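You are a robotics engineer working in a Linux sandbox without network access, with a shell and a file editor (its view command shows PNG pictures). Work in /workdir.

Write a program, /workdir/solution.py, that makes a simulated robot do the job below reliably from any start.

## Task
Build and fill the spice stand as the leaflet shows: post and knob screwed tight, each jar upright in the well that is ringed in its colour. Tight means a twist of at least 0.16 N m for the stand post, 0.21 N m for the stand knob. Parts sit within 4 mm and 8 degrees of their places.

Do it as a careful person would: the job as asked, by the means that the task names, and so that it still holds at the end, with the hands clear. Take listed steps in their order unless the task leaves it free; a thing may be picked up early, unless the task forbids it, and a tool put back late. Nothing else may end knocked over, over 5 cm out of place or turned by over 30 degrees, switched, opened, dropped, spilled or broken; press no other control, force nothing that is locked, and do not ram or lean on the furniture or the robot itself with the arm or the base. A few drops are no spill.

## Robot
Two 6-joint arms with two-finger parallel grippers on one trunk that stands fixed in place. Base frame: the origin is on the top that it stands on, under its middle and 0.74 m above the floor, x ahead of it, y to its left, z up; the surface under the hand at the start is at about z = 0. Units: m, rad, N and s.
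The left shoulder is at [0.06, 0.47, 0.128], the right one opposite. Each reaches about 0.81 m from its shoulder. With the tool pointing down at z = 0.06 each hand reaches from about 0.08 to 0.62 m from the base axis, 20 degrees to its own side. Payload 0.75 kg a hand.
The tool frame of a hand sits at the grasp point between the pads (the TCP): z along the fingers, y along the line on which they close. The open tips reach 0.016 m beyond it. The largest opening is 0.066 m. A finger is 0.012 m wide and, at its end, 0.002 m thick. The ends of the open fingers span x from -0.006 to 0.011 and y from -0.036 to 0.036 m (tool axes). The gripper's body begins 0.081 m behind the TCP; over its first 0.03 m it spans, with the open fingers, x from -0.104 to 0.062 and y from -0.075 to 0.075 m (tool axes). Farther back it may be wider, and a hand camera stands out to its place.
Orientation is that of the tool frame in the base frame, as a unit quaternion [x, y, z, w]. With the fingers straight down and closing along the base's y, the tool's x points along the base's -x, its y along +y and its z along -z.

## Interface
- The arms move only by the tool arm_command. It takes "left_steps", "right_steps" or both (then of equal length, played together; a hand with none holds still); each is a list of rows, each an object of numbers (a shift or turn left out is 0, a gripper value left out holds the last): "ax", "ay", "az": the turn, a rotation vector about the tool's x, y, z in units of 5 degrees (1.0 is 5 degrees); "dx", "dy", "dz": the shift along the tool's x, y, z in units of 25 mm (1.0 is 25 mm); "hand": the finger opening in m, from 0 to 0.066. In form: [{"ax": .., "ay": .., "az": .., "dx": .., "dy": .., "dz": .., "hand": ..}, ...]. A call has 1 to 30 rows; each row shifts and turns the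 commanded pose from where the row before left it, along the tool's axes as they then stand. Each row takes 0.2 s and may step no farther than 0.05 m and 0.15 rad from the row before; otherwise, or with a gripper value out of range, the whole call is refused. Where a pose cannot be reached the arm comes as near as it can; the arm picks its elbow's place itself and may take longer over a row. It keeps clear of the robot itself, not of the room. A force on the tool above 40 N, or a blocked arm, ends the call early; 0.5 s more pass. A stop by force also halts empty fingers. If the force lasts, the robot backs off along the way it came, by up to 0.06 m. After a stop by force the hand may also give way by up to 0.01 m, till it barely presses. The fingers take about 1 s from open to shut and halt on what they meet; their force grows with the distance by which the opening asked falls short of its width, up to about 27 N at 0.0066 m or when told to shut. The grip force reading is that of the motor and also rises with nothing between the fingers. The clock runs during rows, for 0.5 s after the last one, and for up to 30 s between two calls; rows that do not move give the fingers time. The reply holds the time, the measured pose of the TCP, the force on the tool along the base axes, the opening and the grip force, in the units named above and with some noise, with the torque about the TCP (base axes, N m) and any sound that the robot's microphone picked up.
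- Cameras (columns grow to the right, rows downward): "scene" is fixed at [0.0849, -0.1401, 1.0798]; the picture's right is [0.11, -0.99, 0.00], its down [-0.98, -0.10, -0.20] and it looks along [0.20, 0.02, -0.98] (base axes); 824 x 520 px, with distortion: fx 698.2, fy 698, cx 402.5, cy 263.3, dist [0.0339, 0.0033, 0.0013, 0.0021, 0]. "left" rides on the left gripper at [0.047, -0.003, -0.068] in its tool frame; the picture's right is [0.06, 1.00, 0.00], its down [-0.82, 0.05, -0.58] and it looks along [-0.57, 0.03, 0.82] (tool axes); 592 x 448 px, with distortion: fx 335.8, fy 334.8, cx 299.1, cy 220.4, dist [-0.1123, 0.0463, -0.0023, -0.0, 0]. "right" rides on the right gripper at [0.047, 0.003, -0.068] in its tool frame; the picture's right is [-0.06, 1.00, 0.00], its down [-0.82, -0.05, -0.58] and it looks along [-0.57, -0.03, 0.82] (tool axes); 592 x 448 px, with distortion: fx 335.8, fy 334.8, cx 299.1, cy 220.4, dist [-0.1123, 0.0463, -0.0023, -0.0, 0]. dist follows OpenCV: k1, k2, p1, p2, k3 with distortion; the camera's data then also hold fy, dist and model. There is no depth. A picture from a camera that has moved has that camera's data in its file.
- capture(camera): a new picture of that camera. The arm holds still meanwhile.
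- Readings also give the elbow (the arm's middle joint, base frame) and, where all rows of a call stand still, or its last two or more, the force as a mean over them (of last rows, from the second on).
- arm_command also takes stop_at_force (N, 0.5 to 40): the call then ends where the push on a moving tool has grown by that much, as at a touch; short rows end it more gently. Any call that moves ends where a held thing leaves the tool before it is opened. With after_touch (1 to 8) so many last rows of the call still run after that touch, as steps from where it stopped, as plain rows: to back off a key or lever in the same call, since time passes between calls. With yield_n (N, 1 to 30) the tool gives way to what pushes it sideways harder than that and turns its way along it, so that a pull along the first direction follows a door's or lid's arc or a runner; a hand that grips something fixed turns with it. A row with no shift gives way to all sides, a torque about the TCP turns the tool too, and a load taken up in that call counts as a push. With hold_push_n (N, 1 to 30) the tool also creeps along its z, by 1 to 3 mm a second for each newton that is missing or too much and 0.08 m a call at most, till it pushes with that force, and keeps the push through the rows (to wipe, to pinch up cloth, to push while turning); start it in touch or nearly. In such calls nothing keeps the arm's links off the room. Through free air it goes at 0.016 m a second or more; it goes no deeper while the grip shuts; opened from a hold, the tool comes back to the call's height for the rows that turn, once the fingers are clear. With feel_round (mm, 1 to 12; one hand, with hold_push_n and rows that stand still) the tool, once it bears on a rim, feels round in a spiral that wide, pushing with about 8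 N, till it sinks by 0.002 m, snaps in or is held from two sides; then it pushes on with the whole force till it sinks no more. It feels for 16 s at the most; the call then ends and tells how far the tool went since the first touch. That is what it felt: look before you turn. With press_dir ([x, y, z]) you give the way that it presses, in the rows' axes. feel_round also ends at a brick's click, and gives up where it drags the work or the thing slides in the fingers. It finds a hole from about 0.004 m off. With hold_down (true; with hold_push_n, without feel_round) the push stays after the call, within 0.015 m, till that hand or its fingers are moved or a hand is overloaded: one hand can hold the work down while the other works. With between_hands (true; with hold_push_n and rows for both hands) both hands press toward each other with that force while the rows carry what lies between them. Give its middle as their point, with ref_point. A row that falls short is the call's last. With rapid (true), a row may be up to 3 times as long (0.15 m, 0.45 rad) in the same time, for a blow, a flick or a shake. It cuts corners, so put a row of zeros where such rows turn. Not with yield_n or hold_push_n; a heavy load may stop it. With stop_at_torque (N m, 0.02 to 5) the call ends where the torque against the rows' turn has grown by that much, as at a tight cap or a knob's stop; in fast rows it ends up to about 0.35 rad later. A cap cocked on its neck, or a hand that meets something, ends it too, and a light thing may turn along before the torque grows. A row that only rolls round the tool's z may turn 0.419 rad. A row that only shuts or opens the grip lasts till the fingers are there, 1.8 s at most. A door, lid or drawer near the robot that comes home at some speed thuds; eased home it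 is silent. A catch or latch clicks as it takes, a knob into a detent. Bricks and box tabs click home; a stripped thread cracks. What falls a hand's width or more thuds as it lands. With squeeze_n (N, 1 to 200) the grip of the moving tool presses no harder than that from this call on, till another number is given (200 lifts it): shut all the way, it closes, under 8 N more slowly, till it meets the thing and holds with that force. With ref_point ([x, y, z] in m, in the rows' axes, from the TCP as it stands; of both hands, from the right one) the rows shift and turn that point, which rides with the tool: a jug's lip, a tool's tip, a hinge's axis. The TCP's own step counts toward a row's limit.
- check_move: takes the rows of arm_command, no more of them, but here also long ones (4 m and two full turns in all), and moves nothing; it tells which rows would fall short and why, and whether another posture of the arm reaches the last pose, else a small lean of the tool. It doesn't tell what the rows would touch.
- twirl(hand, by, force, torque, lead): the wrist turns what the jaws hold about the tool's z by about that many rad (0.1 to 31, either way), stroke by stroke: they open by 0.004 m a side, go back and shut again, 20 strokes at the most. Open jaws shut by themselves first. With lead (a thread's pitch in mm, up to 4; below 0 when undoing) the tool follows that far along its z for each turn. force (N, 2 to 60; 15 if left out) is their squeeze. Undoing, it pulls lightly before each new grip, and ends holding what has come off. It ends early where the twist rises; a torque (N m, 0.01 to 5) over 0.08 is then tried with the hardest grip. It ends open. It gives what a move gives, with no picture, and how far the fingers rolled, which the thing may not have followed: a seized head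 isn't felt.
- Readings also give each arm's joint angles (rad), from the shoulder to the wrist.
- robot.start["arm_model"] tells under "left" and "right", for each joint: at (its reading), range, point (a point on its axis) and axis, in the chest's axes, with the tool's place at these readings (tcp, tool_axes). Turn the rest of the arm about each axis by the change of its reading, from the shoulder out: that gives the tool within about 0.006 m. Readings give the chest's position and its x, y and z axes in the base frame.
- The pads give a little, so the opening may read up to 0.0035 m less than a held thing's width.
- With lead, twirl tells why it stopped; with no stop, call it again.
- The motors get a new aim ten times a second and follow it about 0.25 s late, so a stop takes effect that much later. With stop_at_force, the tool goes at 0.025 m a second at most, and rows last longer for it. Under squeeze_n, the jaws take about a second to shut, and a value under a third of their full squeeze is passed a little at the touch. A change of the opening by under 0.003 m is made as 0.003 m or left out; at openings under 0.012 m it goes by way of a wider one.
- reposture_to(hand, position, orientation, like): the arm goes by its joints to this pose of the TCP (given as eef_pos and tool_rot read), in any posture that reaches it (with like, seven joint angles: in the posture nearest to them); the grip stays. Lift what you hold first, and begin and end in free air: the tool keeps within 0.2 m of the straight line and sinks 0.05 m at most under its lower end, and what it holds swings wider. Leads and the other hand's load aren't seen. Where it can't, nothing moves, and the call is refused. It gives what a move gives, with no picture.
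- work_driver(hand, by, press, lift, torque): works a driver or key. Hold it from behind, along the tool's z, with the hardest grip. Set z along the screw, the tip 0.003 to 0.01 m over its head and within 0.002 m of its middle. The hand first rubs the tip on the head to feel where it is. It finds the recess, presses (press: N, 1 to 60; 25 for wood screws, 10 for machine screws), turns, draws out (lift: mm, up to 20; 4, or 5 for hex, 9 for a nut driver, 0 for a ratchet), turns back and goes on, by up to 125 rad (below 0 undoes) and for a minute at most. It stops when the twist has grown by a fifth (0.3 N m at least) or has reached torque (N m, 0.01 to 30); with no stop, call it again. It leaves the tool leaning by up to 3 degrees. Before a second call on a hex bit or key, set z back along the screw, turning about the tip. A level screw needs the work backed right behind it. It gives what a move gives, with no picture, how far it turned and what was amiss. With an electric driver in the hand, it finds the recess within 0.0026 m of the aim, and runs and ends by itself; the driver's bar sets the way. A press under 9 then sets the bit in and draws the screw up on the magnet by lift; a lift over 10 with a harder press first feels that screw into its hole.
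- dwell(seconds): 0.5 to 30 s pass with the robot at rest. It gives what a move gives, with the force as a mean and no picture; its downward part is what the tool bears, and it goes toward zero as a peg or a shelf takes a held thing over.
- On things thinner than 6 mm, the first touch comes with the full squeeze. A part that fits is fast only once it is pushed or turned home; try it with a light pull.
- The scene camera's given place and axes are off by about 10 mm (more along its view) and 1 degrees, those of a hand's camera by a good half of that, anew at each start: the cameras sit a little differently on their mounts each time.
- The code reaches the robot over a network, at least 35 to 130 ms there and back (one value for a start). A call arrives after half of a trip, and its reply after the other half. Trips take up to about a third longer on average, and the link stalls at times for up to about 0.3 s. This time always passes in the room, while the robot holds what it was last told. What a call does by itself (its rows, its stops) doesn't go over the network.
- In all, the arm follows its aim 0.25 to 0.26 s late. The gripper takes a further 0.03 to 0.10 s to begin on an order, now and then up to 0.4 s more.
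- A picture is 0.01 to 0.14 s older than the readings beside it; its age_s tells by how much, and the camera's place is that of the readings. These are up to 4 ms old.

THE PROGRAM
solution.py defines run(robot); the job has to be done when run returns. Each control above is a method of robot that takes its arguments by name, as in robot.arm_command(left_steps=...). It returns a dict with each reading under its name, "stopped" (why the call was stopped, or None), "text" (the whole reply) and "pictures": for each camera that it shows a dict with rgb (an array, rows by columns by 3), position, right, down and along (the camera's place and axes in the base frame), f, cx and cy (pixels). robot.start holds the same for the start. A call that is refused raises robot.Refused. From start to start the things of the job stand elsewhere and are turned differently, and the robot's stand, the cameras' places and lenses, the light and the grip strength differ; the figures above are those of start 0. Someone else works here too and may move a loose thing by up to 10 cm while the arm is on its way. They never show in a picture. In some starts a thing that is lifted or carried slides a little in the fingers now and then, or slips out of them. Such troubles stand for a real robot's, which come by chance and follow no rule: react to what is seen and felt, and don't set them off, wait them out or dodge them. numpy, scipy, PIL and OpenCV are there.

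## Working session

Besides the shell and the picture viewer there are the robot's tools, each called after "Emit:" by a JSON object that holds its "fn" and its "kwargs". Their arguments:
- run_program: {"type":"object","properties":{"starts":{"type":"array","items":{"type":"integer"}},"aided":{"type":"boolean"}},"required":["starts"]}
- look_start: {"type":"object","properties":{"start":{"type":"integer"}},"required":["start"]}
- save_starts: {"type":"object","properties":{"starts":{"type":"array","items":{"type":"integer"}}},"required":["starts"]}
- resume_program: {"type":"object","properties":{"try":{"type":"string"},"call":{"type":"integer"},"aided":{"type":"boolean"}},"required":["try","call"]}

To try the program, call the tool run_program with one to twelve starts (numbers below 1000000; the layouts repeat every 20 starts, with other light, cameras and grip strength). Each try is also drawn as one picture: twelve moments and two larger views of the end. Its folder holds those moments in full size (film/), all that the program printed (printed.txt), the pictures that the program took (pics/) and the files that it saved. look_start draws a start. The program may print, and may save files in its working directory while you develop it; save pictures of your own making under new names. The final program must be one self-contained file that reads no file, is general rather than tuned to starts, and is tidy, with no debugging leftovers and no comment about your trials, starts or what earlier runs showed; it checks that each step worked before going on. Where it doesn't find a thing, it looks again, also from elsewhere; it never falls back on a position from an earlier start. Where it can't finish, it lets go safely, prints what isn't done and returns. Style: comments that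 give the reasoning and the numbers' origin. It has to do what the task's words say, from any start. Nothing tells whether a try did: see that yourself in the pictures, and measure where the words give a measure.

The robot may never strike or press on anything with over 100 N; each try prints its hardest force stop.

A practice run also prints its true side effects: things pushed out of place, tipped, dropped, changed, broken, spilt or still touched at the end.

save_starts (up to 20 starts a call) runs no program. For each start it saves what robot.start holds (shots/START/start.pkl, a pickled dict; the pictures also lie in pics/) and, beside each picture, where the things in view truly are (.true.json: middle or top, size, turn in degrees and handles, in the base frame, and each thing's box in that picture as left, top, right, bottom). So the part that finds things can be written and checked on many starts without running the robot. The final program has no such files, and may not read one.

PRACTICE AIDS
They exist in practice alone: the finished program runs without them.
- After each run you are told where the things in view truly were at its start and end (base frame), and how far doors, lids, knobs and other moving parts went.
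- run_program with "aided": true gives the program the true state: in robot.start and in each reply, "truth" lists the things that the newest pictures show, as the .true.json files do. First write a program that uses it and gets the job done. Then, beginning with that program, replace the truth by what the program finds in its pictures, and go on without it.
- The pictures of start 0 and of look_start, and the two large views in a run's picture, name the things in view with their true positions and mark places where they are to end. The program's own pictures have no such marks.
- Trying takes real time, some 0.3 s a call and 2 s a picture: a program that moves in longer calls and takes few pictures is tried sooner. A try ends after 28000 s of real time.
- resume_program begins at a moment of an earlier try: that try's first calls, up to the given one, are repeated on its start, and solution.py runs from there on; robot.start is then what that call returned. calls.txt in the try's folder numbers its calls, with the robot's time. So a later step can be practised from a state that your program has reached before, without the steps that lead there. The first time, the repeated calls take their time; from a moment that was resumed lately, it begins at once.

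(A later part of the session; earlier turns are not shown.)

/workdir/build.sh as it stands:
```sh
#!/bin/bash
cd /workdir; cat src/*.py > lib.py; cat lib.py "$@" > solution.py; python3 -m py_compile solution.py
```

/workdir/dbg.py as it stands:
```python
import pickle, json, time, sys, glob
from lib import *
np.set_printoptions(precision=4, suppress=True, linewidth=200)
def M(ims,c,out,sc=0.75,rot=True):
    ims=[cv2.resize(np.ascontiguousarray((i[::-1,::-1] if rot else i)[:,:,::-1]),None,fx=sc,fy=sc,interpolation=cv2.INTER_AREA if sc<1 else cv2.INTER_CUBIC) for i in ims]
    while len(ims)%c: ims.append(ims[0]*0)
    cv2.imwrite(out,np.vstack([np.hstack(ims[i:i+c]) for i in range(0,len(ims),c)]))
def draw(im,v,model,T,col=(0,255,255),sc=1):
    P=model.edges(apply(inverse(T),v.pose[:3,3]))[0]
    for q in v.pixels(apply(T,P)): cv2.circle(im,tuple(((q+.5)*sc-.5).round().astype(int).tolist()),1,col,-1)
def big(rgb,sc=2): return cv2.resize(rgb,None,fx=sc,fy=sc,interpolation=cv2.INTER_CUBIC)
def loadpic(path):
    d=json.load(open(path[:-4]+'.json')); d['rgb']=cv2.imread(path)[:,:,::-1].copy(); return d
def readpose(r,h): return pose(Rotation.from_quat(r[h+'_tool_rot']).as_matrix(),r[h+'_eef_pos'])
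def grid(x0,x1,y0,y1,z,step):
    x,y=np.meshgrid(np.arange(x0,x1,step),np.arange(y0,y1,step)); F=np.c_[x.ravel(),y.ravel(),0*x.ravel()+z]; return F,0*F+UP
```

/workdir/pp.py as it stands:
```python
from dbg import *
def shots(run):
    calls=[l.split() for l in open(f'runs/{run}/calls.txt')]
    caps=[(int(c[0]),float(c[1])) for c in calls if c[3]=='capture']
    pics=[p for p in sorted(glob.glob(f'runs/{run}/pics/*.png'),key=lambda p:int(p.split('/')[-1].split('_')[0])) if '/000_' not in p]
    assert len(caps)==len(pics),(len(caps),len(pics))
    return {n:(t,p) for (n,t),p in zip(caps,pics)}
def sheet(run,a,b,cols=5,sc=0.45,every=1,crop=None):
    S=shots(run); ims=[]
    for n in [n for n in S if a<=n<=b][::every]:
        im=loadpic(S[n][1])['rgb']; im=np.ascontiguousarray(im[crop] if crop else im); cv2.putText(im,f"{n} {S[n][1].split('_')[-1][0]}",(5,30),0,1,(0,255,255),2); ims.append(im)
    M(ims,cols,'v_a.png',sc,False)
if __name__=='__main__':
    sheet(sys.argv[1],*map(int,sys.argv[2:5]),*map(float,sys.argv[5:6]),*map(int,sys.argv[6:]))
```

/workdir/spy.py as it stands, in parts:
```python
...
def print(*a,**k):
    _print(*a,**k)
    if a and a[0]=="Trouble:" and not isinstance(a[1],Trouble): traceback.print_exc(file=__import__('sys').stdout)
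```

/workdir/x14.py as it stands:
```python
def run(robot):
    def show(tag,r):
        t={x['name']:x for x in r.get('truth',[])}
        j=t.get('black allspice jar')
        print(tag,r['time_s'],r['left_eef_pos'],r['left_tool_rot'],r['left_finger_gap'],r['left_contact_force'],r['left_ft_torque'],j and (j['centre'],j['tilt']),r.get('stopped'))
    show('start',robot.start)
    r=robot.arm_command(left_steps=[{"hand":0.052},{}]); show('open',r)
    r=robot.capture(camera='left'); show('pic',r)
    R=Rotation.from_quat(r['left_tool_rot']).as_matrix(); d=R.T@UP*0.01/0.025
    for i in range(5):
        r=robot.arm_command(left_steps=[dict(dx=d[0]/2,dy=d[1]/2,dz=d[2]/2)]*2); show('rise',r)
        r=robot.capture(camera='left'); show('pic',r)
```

Emit:
{"fn": "resume_program", "kwargs": {"try": "035_start217", "call": 761, "aided": true}}

```text
start 217: the program crashed; ended at 1278 s after 2 calls; force stops 0; side effects: jar allspice is still touched; picture: runs/036_start217/film.png
truly, at the start (base frame, m): spice stand foot middle [0.338, -0.113, 0.022], turned -86.0 degrees; spice tier middle [0.336, -0.474, 0.014], turned -55.0 degrees; green oregano jar middle [0.345, 0.143, 0.042], turned -7.0 degrees; white sea salt jar middle [0.272, 0.217, 0.042], turned 0.0 degrees; red paprika jar middle [0.418, 0.069, 0.042], turned 7.0 degrees; blue thyme jar middle [0.348, 0.287, 0.042], turned 14.0 degrees; yellow mustard jar middle [0.422, 0.213, 0.042], turned -7.0 degrees; brown cumin jar middle [0.268, 0.073, 0.042], turned 0.0 degrees; orange cayenne jar middle [0.273, 0.289, 0.042], turned 7.0 degrees; purple sage jar middle [0.343, 0.071, 0.042], turned 14.0 degrees; black allspice jar middle [0.27, 0.145, 0.042], turned -7.0 degrees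; teal parsley jar middle [0.423, 0.285, 0.042], turned 0.0 degrees; pink ginger jar middle [0.347, 0.215, 0.042], turned 7.0 degrees; stand post middle [0.367, -0.327, 0.074], turned -80.0 degrees; stand knob middle [0.258, -0.346, 0.023], turned -80.0 degrees; pale blue jar tray middle [0.346, 0.179, 0.006], turned -91.0 degrees
truly, at the end (base frame, m): spice stand foot middle [0.338, -0.115, 0.022], turned -87.0 degrees; spice tier middle [0.338, -0.115, 0.143], turned -87.0 degrees; green oregano jar middle [0.342, -0.18, 0.048], turned -54.0 degrees; white sea salt jar middle [0.397, -0.144, 0.048], turned -4.0 degrees; blue thyme jar middle [0.335, -0.05, 0.048], turned -33.0 degrees; yellow mustard jar middle [0.278, -0.087, 0.048], turned -100.0 degrees; brown cumin jar middle [0.284, -0.151, 0.048], turned -46.0 degrees; orange cayenne jar middle [0.395, -0.11, 0.176], turned -38.0 degrees; purple sage jar middle [0.343, 0.071, 0.042], turned 14.0 degrees; black allspice jar middle [0.287, -0.086, 0.178], turned -11.0 degrees; teal parsley jar middle [0.295, -0.151, 0.176], turned -69.0 degrees; pink ginger jar middle [0.36, -0.167, 0.176], turned -23.0 degrees; stand post middle [0.338, -0.115, 0.098], turned -66.0 degrees; stand knob middle [0.338, -0.115, 0.172], turned -84.0 degrees; cream parts tray middle [0.33, -0.435, 0.01], turned -80.0 degrees; pale blue jar tray middle [0.346, 0.179, 0.006], turned -91.0 degrees
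start 1276.9 [0.2997, -0.0728, 0.1927] [0.523, 0.821, -0.077, 0.215] 0.0385 [2.6, -6.7, -0.7] [-0.13, -0.01, -0.05] ([0.29, -0.084, 0.176], 0) None
open 1278.0 [0.3, -0.0718, 0.1928] [0.523, 0.821, -0.074, 0.215] 0.0515 [2.3, -5.8, -1.6] [-0.15, -0.04, -0.02] ([0.287, -0.086, 0.178], 5) None
Traceback (most recent call last):
  File "solution.py", line 2128, in run
    r=robot.capture(camera='left'); show('pic',r)
                                    ~~~~^^^^^^^^^
  File "solution.py", line 2125, in show
    print(tag,r['time_s'],r['left_eef_pos'],r['left_tool_rot'],r['left_finger_gap'],r['left_contact_force'],r['left_ft_torque'],j and (j['centre'],j['tilt']),r.get('stopped'))
              ~^^^^^^^^^^
KeyError: 'time_s'
```

```bash
cd /workdir && sed -i "s/print(tag,r\['time_s'\],r\['left_eef_pos'\],r\['left_tool_rot'\],r\['left_finger_gap'\],r\['left_contact_force'\],r\['left_ft_torque'\]/print(tag,*[r.get(k) for k in ('time_s','left_eef_pos','left_finger_gap','left_contact_force')]/; s/R=Rotation.from_quat(r\['left_tool_rot'\])/R=Rotation.from_quat(robot.start['left_tool_rot'])/" x14.py && ./build.sh x14.py
```

```text
(no output)
```

Emit:
{"fn": "resume_program", "kwargs": {"try": "035_start217", "call": 761, "aided": true}}

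```text
start 217: the program ran to its end; ended at 1283 s after 12 calls; force stops 0; side effects: none; picture: runs/037_start217/film.png
truly, at the start (base frame, m): spice stand foot middle [0.338, -0.113, 0.022], turned -86.0 degrees; spice tier middle [0.336, -0.474, 0.014], turned -55.0 degrees; green oregano jar middle [0.345, 0.143, 0.042], turned -7.0 degrees; white sea salt jar middle [0.272, 0.217, 0.042], turned 0.0 degrees; red paprika jar middle [0.418, 0.069, 0.042], turned 7.0 degrees; blue thyme jar middle [0.348, 0.287, 0.042], turned 14.0 degrees; yellow mustard jar middle [0.422, 0.213, 0.042], turned -7.0 degrees; brown cumin jar middle [0.268, 0.073, 0.042], turned 0.0 degrees; orange cayenne jar middle [0.273, 0.289, 0.042], turned 7.0 degrees; purple sage jar middle [0.343, 0.071, 0.042], turned 14.0 degrees; black allspice jar middle [0.27, 0.145, 0.042], turned -7.0 degrees; teal parsley jar middle [0.423, 0.285, 0.042], turned 0.0 degrees; pink ginger jar middle [0.347, 0.215, 0.042], turned 7.0 degrees; stand post middle [0.367, -0.327, 0.074], turned -80.0 degrees; stand knob middle [0.258, -0.346, 0.023], turned -80.0 degrees; pale blue jar tray middle [0.346, 0.179, 0.006], turned -91.0 degrees
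truly, at the end (base frame, m): spice stand foot middle [0.338, -0.115, 0.022], turned -87.0 degrees; spice tier middle [0.338, -0.115, 0.143], turned -87.0 degrees; green oregano jar middle [0.342, -0.18, 0.048], turned -54.0 degrees; white sea salt jar middle [0.397, -0.144, 0.048], turned -4.0 degrees; red paprika jar middle [0.393, -0.08, 0.048], turned -54.0 degrees; blue thyme jar middle [0.335, -0.05, 0.048], turned -33.0 degrees; yellow mustard jar middle [0.278, -0.087, 0.048], turned -100.0 degrees; brown cumin jar middle [0.284, -0.151, 0.048], turned -46.0 degrees; orange cayenne jar middle [0.395, -0.11, 0.176], turned -38.0 degrees; purple sage jar middle [0.343, 0.071, 0.042], turned 14.0 degrees; black allspice jar middle [0.29, -0.084, 0.176], turned -18.0 degrees; teal parsley jar middle [0.295, -0.151, 0.176], turned -69.0 degrees; pink ginger jar middle [0.36, -0.167, 0.176], turned -23.0 degrees; stand post middle [0.338, -0.115, 0.098], turned -66.0 degrees; stand knob middle [0.338, -0.115, 0.172], turned -84.0 degrees; cream parts tray middle [0.33, -0.435, 0.01], turned -80.0 degrees
start 1276.9 [0.2998, -0.0727, 0.1925] 0.0385 [2.3, -7.0, 0.1] ([0.29, -0.084, 0.176], 0) None
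open 1278.0 [0.2999, -0.0719, 0.1925] 0.0515 [2.9, -4.6, -0.9] ([0.287, -0.086, 0.178], 5) None
pic None None None None ([0.287, -0.086, 0.178], 5) None
rise 1279.1 [0.2997, -0.0708, 0.2016] 0.0515 [-0.4, 3.5, -5.5] ([0.286, -0.085, 0.186], 4) None
pic None None None None ([0.286, -0.085, 0.187], 4) None
rise 1280.2 [0.2995, -0.0704, 0.214] 0.0515 [-1.3, 2.2, -2.6] ([0.291, -0.085, 0.177], 1) None
pic None None None None ([0.29, -0.084, 0.177], 1) None
rise 1281.2 [0.2991, -0.0701, 0.2289] 0.0515 [-2.8, 3.8, -3.4] ([0.29, -0.084, 0.176], 0) None
pic None None None None ([0.29, -0.084, 0.176], 0) None
rise 1282.3 [0.2983, -0.0693, 0.2424] 0.0515 [-2.5, 6.6, -4.1] ([0.29, -0.084, 0.176], 0) None
pic None None None None ([0.29, -0.084, 0.176], 0) None
rise 1283.4 [0.2977, -0.0678, 0.2579] 0.0515 [-3.5, 9.2, -5.2] ([0.29, -0.084, 0.176], 0) None
pic None None None None ([0.29, -0.084, 0.176], 0) None
```

```bash
cd /workdir && ls runs/037_start217/pics; python3 - <<'E'
from pp import *
ims=[loadpic(shots('035_start217')[761][1])['rgb']]+[loadpic(p)['rgb'] for p in sorted(glob.glob('runs/037_start217/pics/*left.png')) if '/000_' not in p]
M([np.clip(i*1.6,0,255).astype(np.uint8) for i in ims[:6]],3,'v_a.png',0.9,False)
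E
```

```text
821_left.json
821_left.png
823_left.json
823_left.png
825_left.json
825_left.png
827_left.json
827_left.png
829_left.json
829_left.png
831_left.json
831_left.png
833_left.json
833_left.png
```

View /workdir/v_a.png

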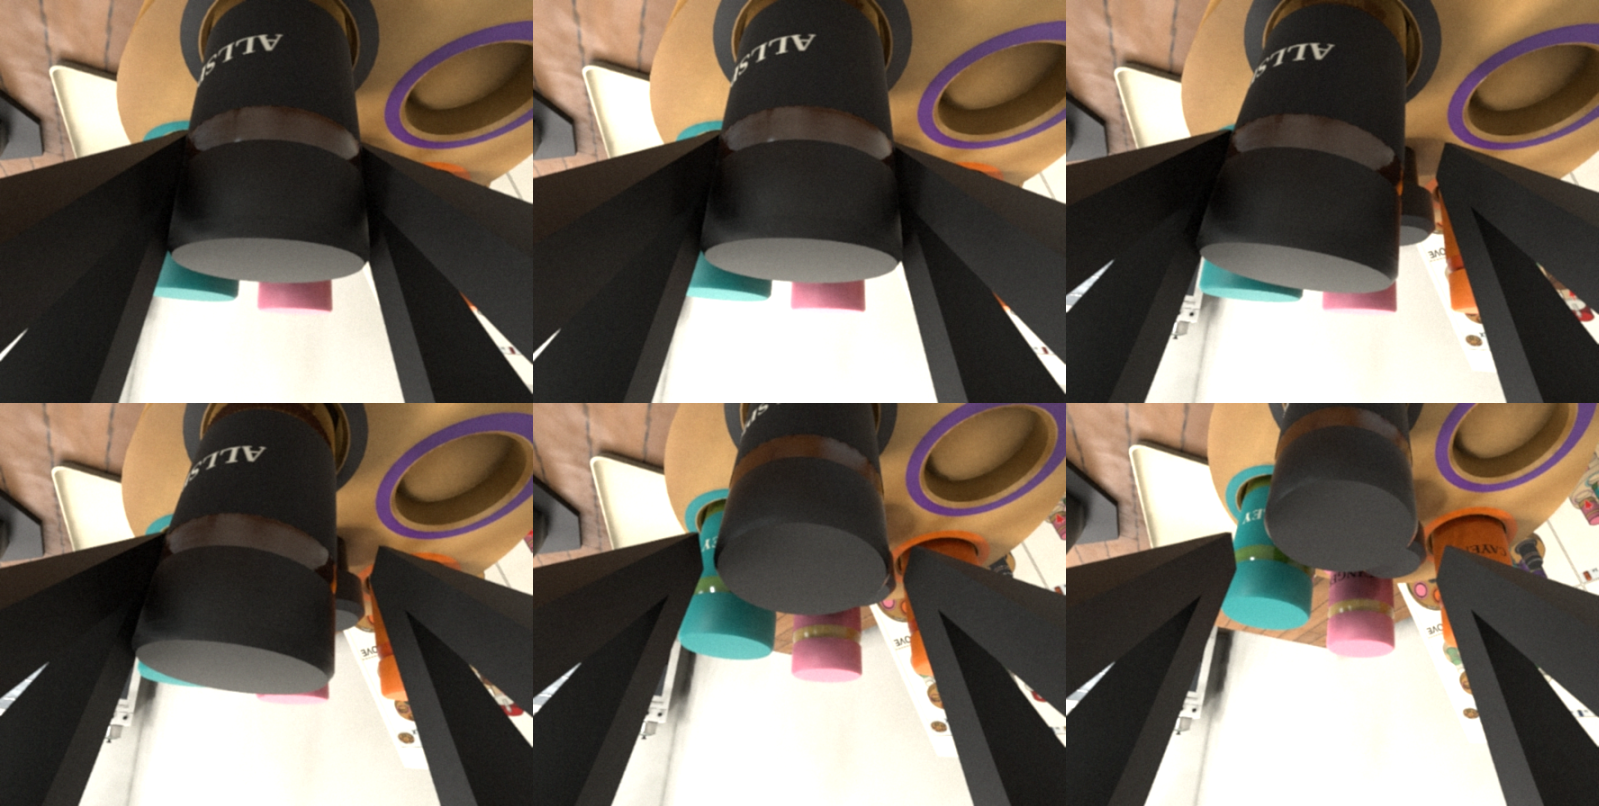

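```bash
cd /workdir && cat > x14.py <<'E'
def run(robot):
    R=Rotation.from_quat(robot.start['left_tool_rot']).as_matrix()
    def show(tag,r):
        t={x['name']:x for x in r.get('truth',[])}
        j=t.get('black allspice jar')
        print(tag,*[r.get(k) for k in ('left_eef_pos','left_finger_gap')],j and (j['centre'],j['tilt']),r.get('stopped')); return j
    def grip(g,tag='',**k): return show(f'grip {g} {tag}',robot.arm_command(left_steps=[{"hand":g},{}],**k))
    def move(v,tag=''):
        d=R.T@np.array(v)/0.025; return show(f'move {v}',robot.arm_command(left_steps=[dict(dx=d[0],dy=d[1],dz=d[2])]))
    grip(0.052); grip(0.058); grip(0.066)
    show('dwell',robot.dwell(seconds=1))
    for k in range(12):
        grip(0.0); j=grip(0.052)
        if j['tilt']>1: print('   STUCK'); grip(0.066)
        if k%2: move((0,0,-0.002))
E
./build.sh x14.py
```

```text
(no output)
```

Emit:
{"fn": "resume_program", "kwargs": {"try": "035_start217", "call": 761, "aided": true}}

```text
start 217: the program ran to its end; ended at 1322 s after 37 calls; force stops 0; side effects: none; picture: runs/038_start217/film.png
truly, at the start (base frame, m): spice stand foot middle [0.338, -0.113, 0.022], turned -86.0 degrees; spice tier middle [0.336, -0.474, 0.014], turned -55.0 degrees; green oregano jar middle [0.345, 0.143, 0.042], turned -7.0 degrees; white sea salt jar middle [0.272, 0.217, 0.042], turned 0.0 degrees; red paprika jar middle [0.418, 0.069, 0.042], turned 7.0 degrees; blue thyme jar middle [0.348, 0.287, 0.042], turned 14.0 degrees; yellow mustard jar middle [0.422, 0.213, 0.042], turned -7.0 degrees; brown cumin jar middle [0.268, 0.073, 0.042], turned 0.0 degrees; orange cayenne jar middle [0.273, 0.289, 0.042], turned 7.0 degrees; purple sage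 jar middle [0.343, 0.071, 0.042], turned 14.0 degrees; black allspice jar middle [0.27, 0.145, 0.042], turned -7.0 degrees; teal parsley jar middle [0.423, 0.285, 0.042], turned 0.0 degrees; pink ginger jar middle [0.347, 0.215, 0.042], turned 7.0 degrees; stand post middle [0.367, -0.327, 0.074], turned -80.0 degrees; stand knob middle [0.258, -0.346, 0.023], turned -80.0 degrees; pale blue jar tray middle [0.346, 0.179, 0.006], turned -91.0 degrees
truly, at the end (base frame, m): spice stand foot middle [0.338, -0.115, 0.022], turned -87.0 degrees; spice tier middle [0.338, -0.115, 0.143], turned -87.0 degrees; green oregano jar middle [0.342, -0.18, 0.048], turned -54.0 degrees; white sea salt jar middle [0.397, -0.144, 0.048], turned -4.0 degrees; blue thyme jar middle [0.335, -0.05, 0.048], turned -33.0 degrees; yellow mustard jar middle [0.278, -0.087, 0.048], turned -100.0 degrees; brown cumin jar middle [0.284, -0.151, 0.048], turned -46.0 degrees; orange cayenne jar middle [0.395, -0.11, 0.176], turned -38.0 degrees; purple sage jar middle [0.343, 0.071, 0.042], turned 14.0 degrees; black allspice jar middle [0.289, -0.084, 0.176], turned -16.0 degrees; teal parsley jar middle [0.295, -0.151, 0.176], turned -69.0 degrees; pink ginger jar middle [0.36, -0.167, 0.176], turned -23.0 degrees; stand post middle [0.338, -0.115, 0.098], turned -66.0 degrees; cream parts tray middle [0.33, -0.435, 0.01], turned -80.0 degrees; pale blue jar tray middle [0.346, 0.179, 0.006], turned -91.0 degrees; spice leaflet middle [0.606, -0.105, 0.133], turned -88.0 degrees
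717, 0.1938] 0.0518 ([0.289, -0.085, 0.176], 0) None
grip 0.0  [0.2979, -0.071, 0.1939] 0.039 ([0.289, -0.084, 0.177], 0) None
grip 0.052  [0.2986, -0.0706, 0.1945] 0.052 ([0.289, -0.084, 0.176], 0) None
move (0, 0, -0.002) [0.2981, -0.0715, 0.195] 0.052 ([0.289, -0.084, 0.176], 0) None
grip 0.0  [0.2984, -0.0723, 0.195] 0.039 ([0.289, -0.084, 0.176], 0) None
grip 0.052  [0.2984, -0.0719, 0.1951] 0.052 ([0.289, -0.084, 0.176], 0) None
grip 0.0  [0.2983, -0.0716, 0.1955] 0.0391 ([0.289, -0.084, 0.177], 0) None
grip 0.052  [0.298, -0.0722, 0.1946] 0.0521 ([0.289, -0.084, 0.176], 0) None
move (0, 0, -0.002) [0.298, -0.0722, 0.1929] 0.0521 ([0.289, -0.084, 0.176], 0) None
grip 0.0  [0.2983, -0.0717, 0.1928] 0.0389 ([0.289, -0.084, 0.176], 0) None
grip 0.052  [0.2986, -0.0707, 0.1928] 0.0518 ([0.286, -0.086, 0.179], 6) None
   STUCK
grip 0.066  [0.2989, -0.0706, 0.1931] 0.0658 ([0.29, -0.084, 0.176], 0) None
grip 0.0  [0.2984, -0.0706, 0.1939] 0.039 ([0.289, -0.083, 0.177], 0) None
grip 0.052  [0.2988, -0.0707, 0.1943] 0.052 ([0.289, -0.083, 0.176], 0) None
move (0, 0, -0.002) [0.2991, -0.071, 0.1931] 0.052 ([0.289, -0.083, 0.176], 0) None
grip 0.0  [0.299, -0.0708, 0.1932] 0.0389 ([0.289, -0.083, 0.177], 0) None
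grip 0.052  [0.2979, -0.0711, 0.193] 0.0518 ([0.289, -0.084, 0.176], 0) None
grip 0.0  [0.2983, -0.0715, 0.1929] 0.0389 ([0.289, -0.084, 0.176], 0) None
grip 0.052  [0.2984, -0.071, 0.1929] 0.0518 ([0.286, -0.086, 0.179], 6) None
   STUCK
grip 0.066  [0.2983, -0.0706, 0.1937] 0.0658 ([0.29, -0.084, 0.176], 0) None
move (0, 0, -0.002) [0.2982, -0.0706, 0.1939] 0.0658 ([0.29, -0.084, 0.176], 0) None
grip 0.0  [0.2989, -0.0714, 0.1922] 0.0389 ([0.29, -0.084, 0.176], 0) None
grip 0.052  [0.2988, -0.0714, 0.1923] 0.0518 ([0.29, -0.084, 0.176], 0) None
grip 0.0  [0.2987, -0.0714, 0.1923] 0.0389 ([0.289, -0.084, 0.176], 0) None
grip 0.052  [0.2987, -0.0713, 0.1923] 0.0518 ([0.286, -0.086, 0.179], 6) None
   STUCK
grip 0.066  [0.2986, -0.0712, 0.1924] 0.0658 ([0.29, -0.084, 0.176], 0) None
move (0, 0, -0.002) [0.2987, -0.0715, 0.1926] 0.0658 ([0.29, -0.084, 0.176], 0) None
grip 0.0  [0.2986, -0.0717, 0.1914] 0.0389 ([0.289, -0.084, 0.176], 0) None
grip 0.052  [0.2985, -0.0716, 0.1909] 0.0518 ([0.289, -0.084, 0.176], 0) None
grip 0.0  [0.2982, -0.0712, 0.1911] 0.0389 ([0.289, -0.084, 0.177], 0) None
grip 0.052  [0.2982, -0.0712, 0.1911] 0.0518 ([0.289, -0.084, 0.176], 0) None
move (0, 0, -0.002) [0.2983, -0.0715, 0.1913] 0.0518 ([0.289, -0.084, 0.176], 0) None
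```

```bash
cd /workdir && head -8 runs/038_start217/printed.txt
```

```text
grip 0.052  [0.2999, -0.0719, 0.1925] 0.0515 ([0.287, -0.086, 0.178], 5) None
grip 0.058  [0.2994, -0.0713, 0.1928] 0.0586 ([0.29, -0.084, 0.176], 0) None
grip 0.066  [0.2994, -0.0721, 0.1922] 0.066 ([0.29, -0.084, 0.176], 0) None
dwell [0.2993, -0.072, 0.1926] 0.066 ([0.29, -0.084, 0.176], 0) None
grip 0.0  [0.2989, -0.071, 0.1934] 0.0388 ([0.29, -0.084, 0.177], 0) None
grip 0.052  [0.298, -0.0717, 0.1938] 0.0518 ([0.289, -0.085, 0.176], 0) None
grip 0.0  [0.2979, -0.071, 0.1939] 0.039 ([0.289, -0.084, 0.177], 0) None
grip 0.052  [0.2986, -0.0706, 0.1945] 0.052 ([0.289, -0.084, 0.176], 0) None
```

```bash
cd /workdir && sed -n 385,460p runs/035_start216/calls.txt | awk '{printf "%s:%s:%s  ",$1,$2,substr($4,1,4)}'; python3 pp.py 035_start216 385 460 6 0.45
```

```text
385:631.5:capt  386:635.8:arm_  387:635.9:capt  388:638.8:arm_  389:638.8:capt  390:642.8:arm_  391:642.9:capt  392:644.1:arm_  393:646.0:arm_  394:646.1:capt  395:650.8:arm_  396:655.4:arm_  397:655.5:capt  398:660.6:arm_  399:664.8:arm_  400:664.9:capt  401:666.1:arm_  402:668.4:arm_  403:668.5:capt  404:669.5:arm_  405:672.0:arm_  406:672.0:capt  407:673.2:arm_  408:675.6:arm_  409:679.5:arm_  410:681.8:arm_  411:681.9:capt  412:683.4:dwel  413:684.4:dwel  414:688.6:arm_  415:690.5:arm_  416:695.1:arm_  417:695.1:capt  418:696.8:arm_  419:698.0:arm_  420:700.4:arm_  421:702.5:arm_  422:702.6:capt  423:703.6:dwel  424:704.7:dwel  425:708.5:arm_  426:708.6:capt  427:713.0:arm_  428:717.2:arm_  429:717.3:capt  430:718.7:arm_  431:721.1:arm_  432:721.2:capt  433:722.2:arm_  434:724.7:arm_  435:724.7:capt  436:726.1:arm_  437:726.1:capt  438:727.5:arm_  439:729.9:arm_  440:733.6:arm_  441:736.2:arm_  442:736.2:capt  443:737.7:dwel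  444:738.8:dwel  445:743.0:arm_  446:745.0:arm_  447:749.6:arm_  448:749.6:capt  449:751.3:arm_  450:752.7:arm_  451:753.8:arm_  452:756.2:arm_  453:758.4:arm_  454:758.4:capt  455:759.5:dwel  456:760.5:dwel  457:764.1:arm_  458:764.2:capt  459:768.6:arm_  460:772.8:arm_  
```

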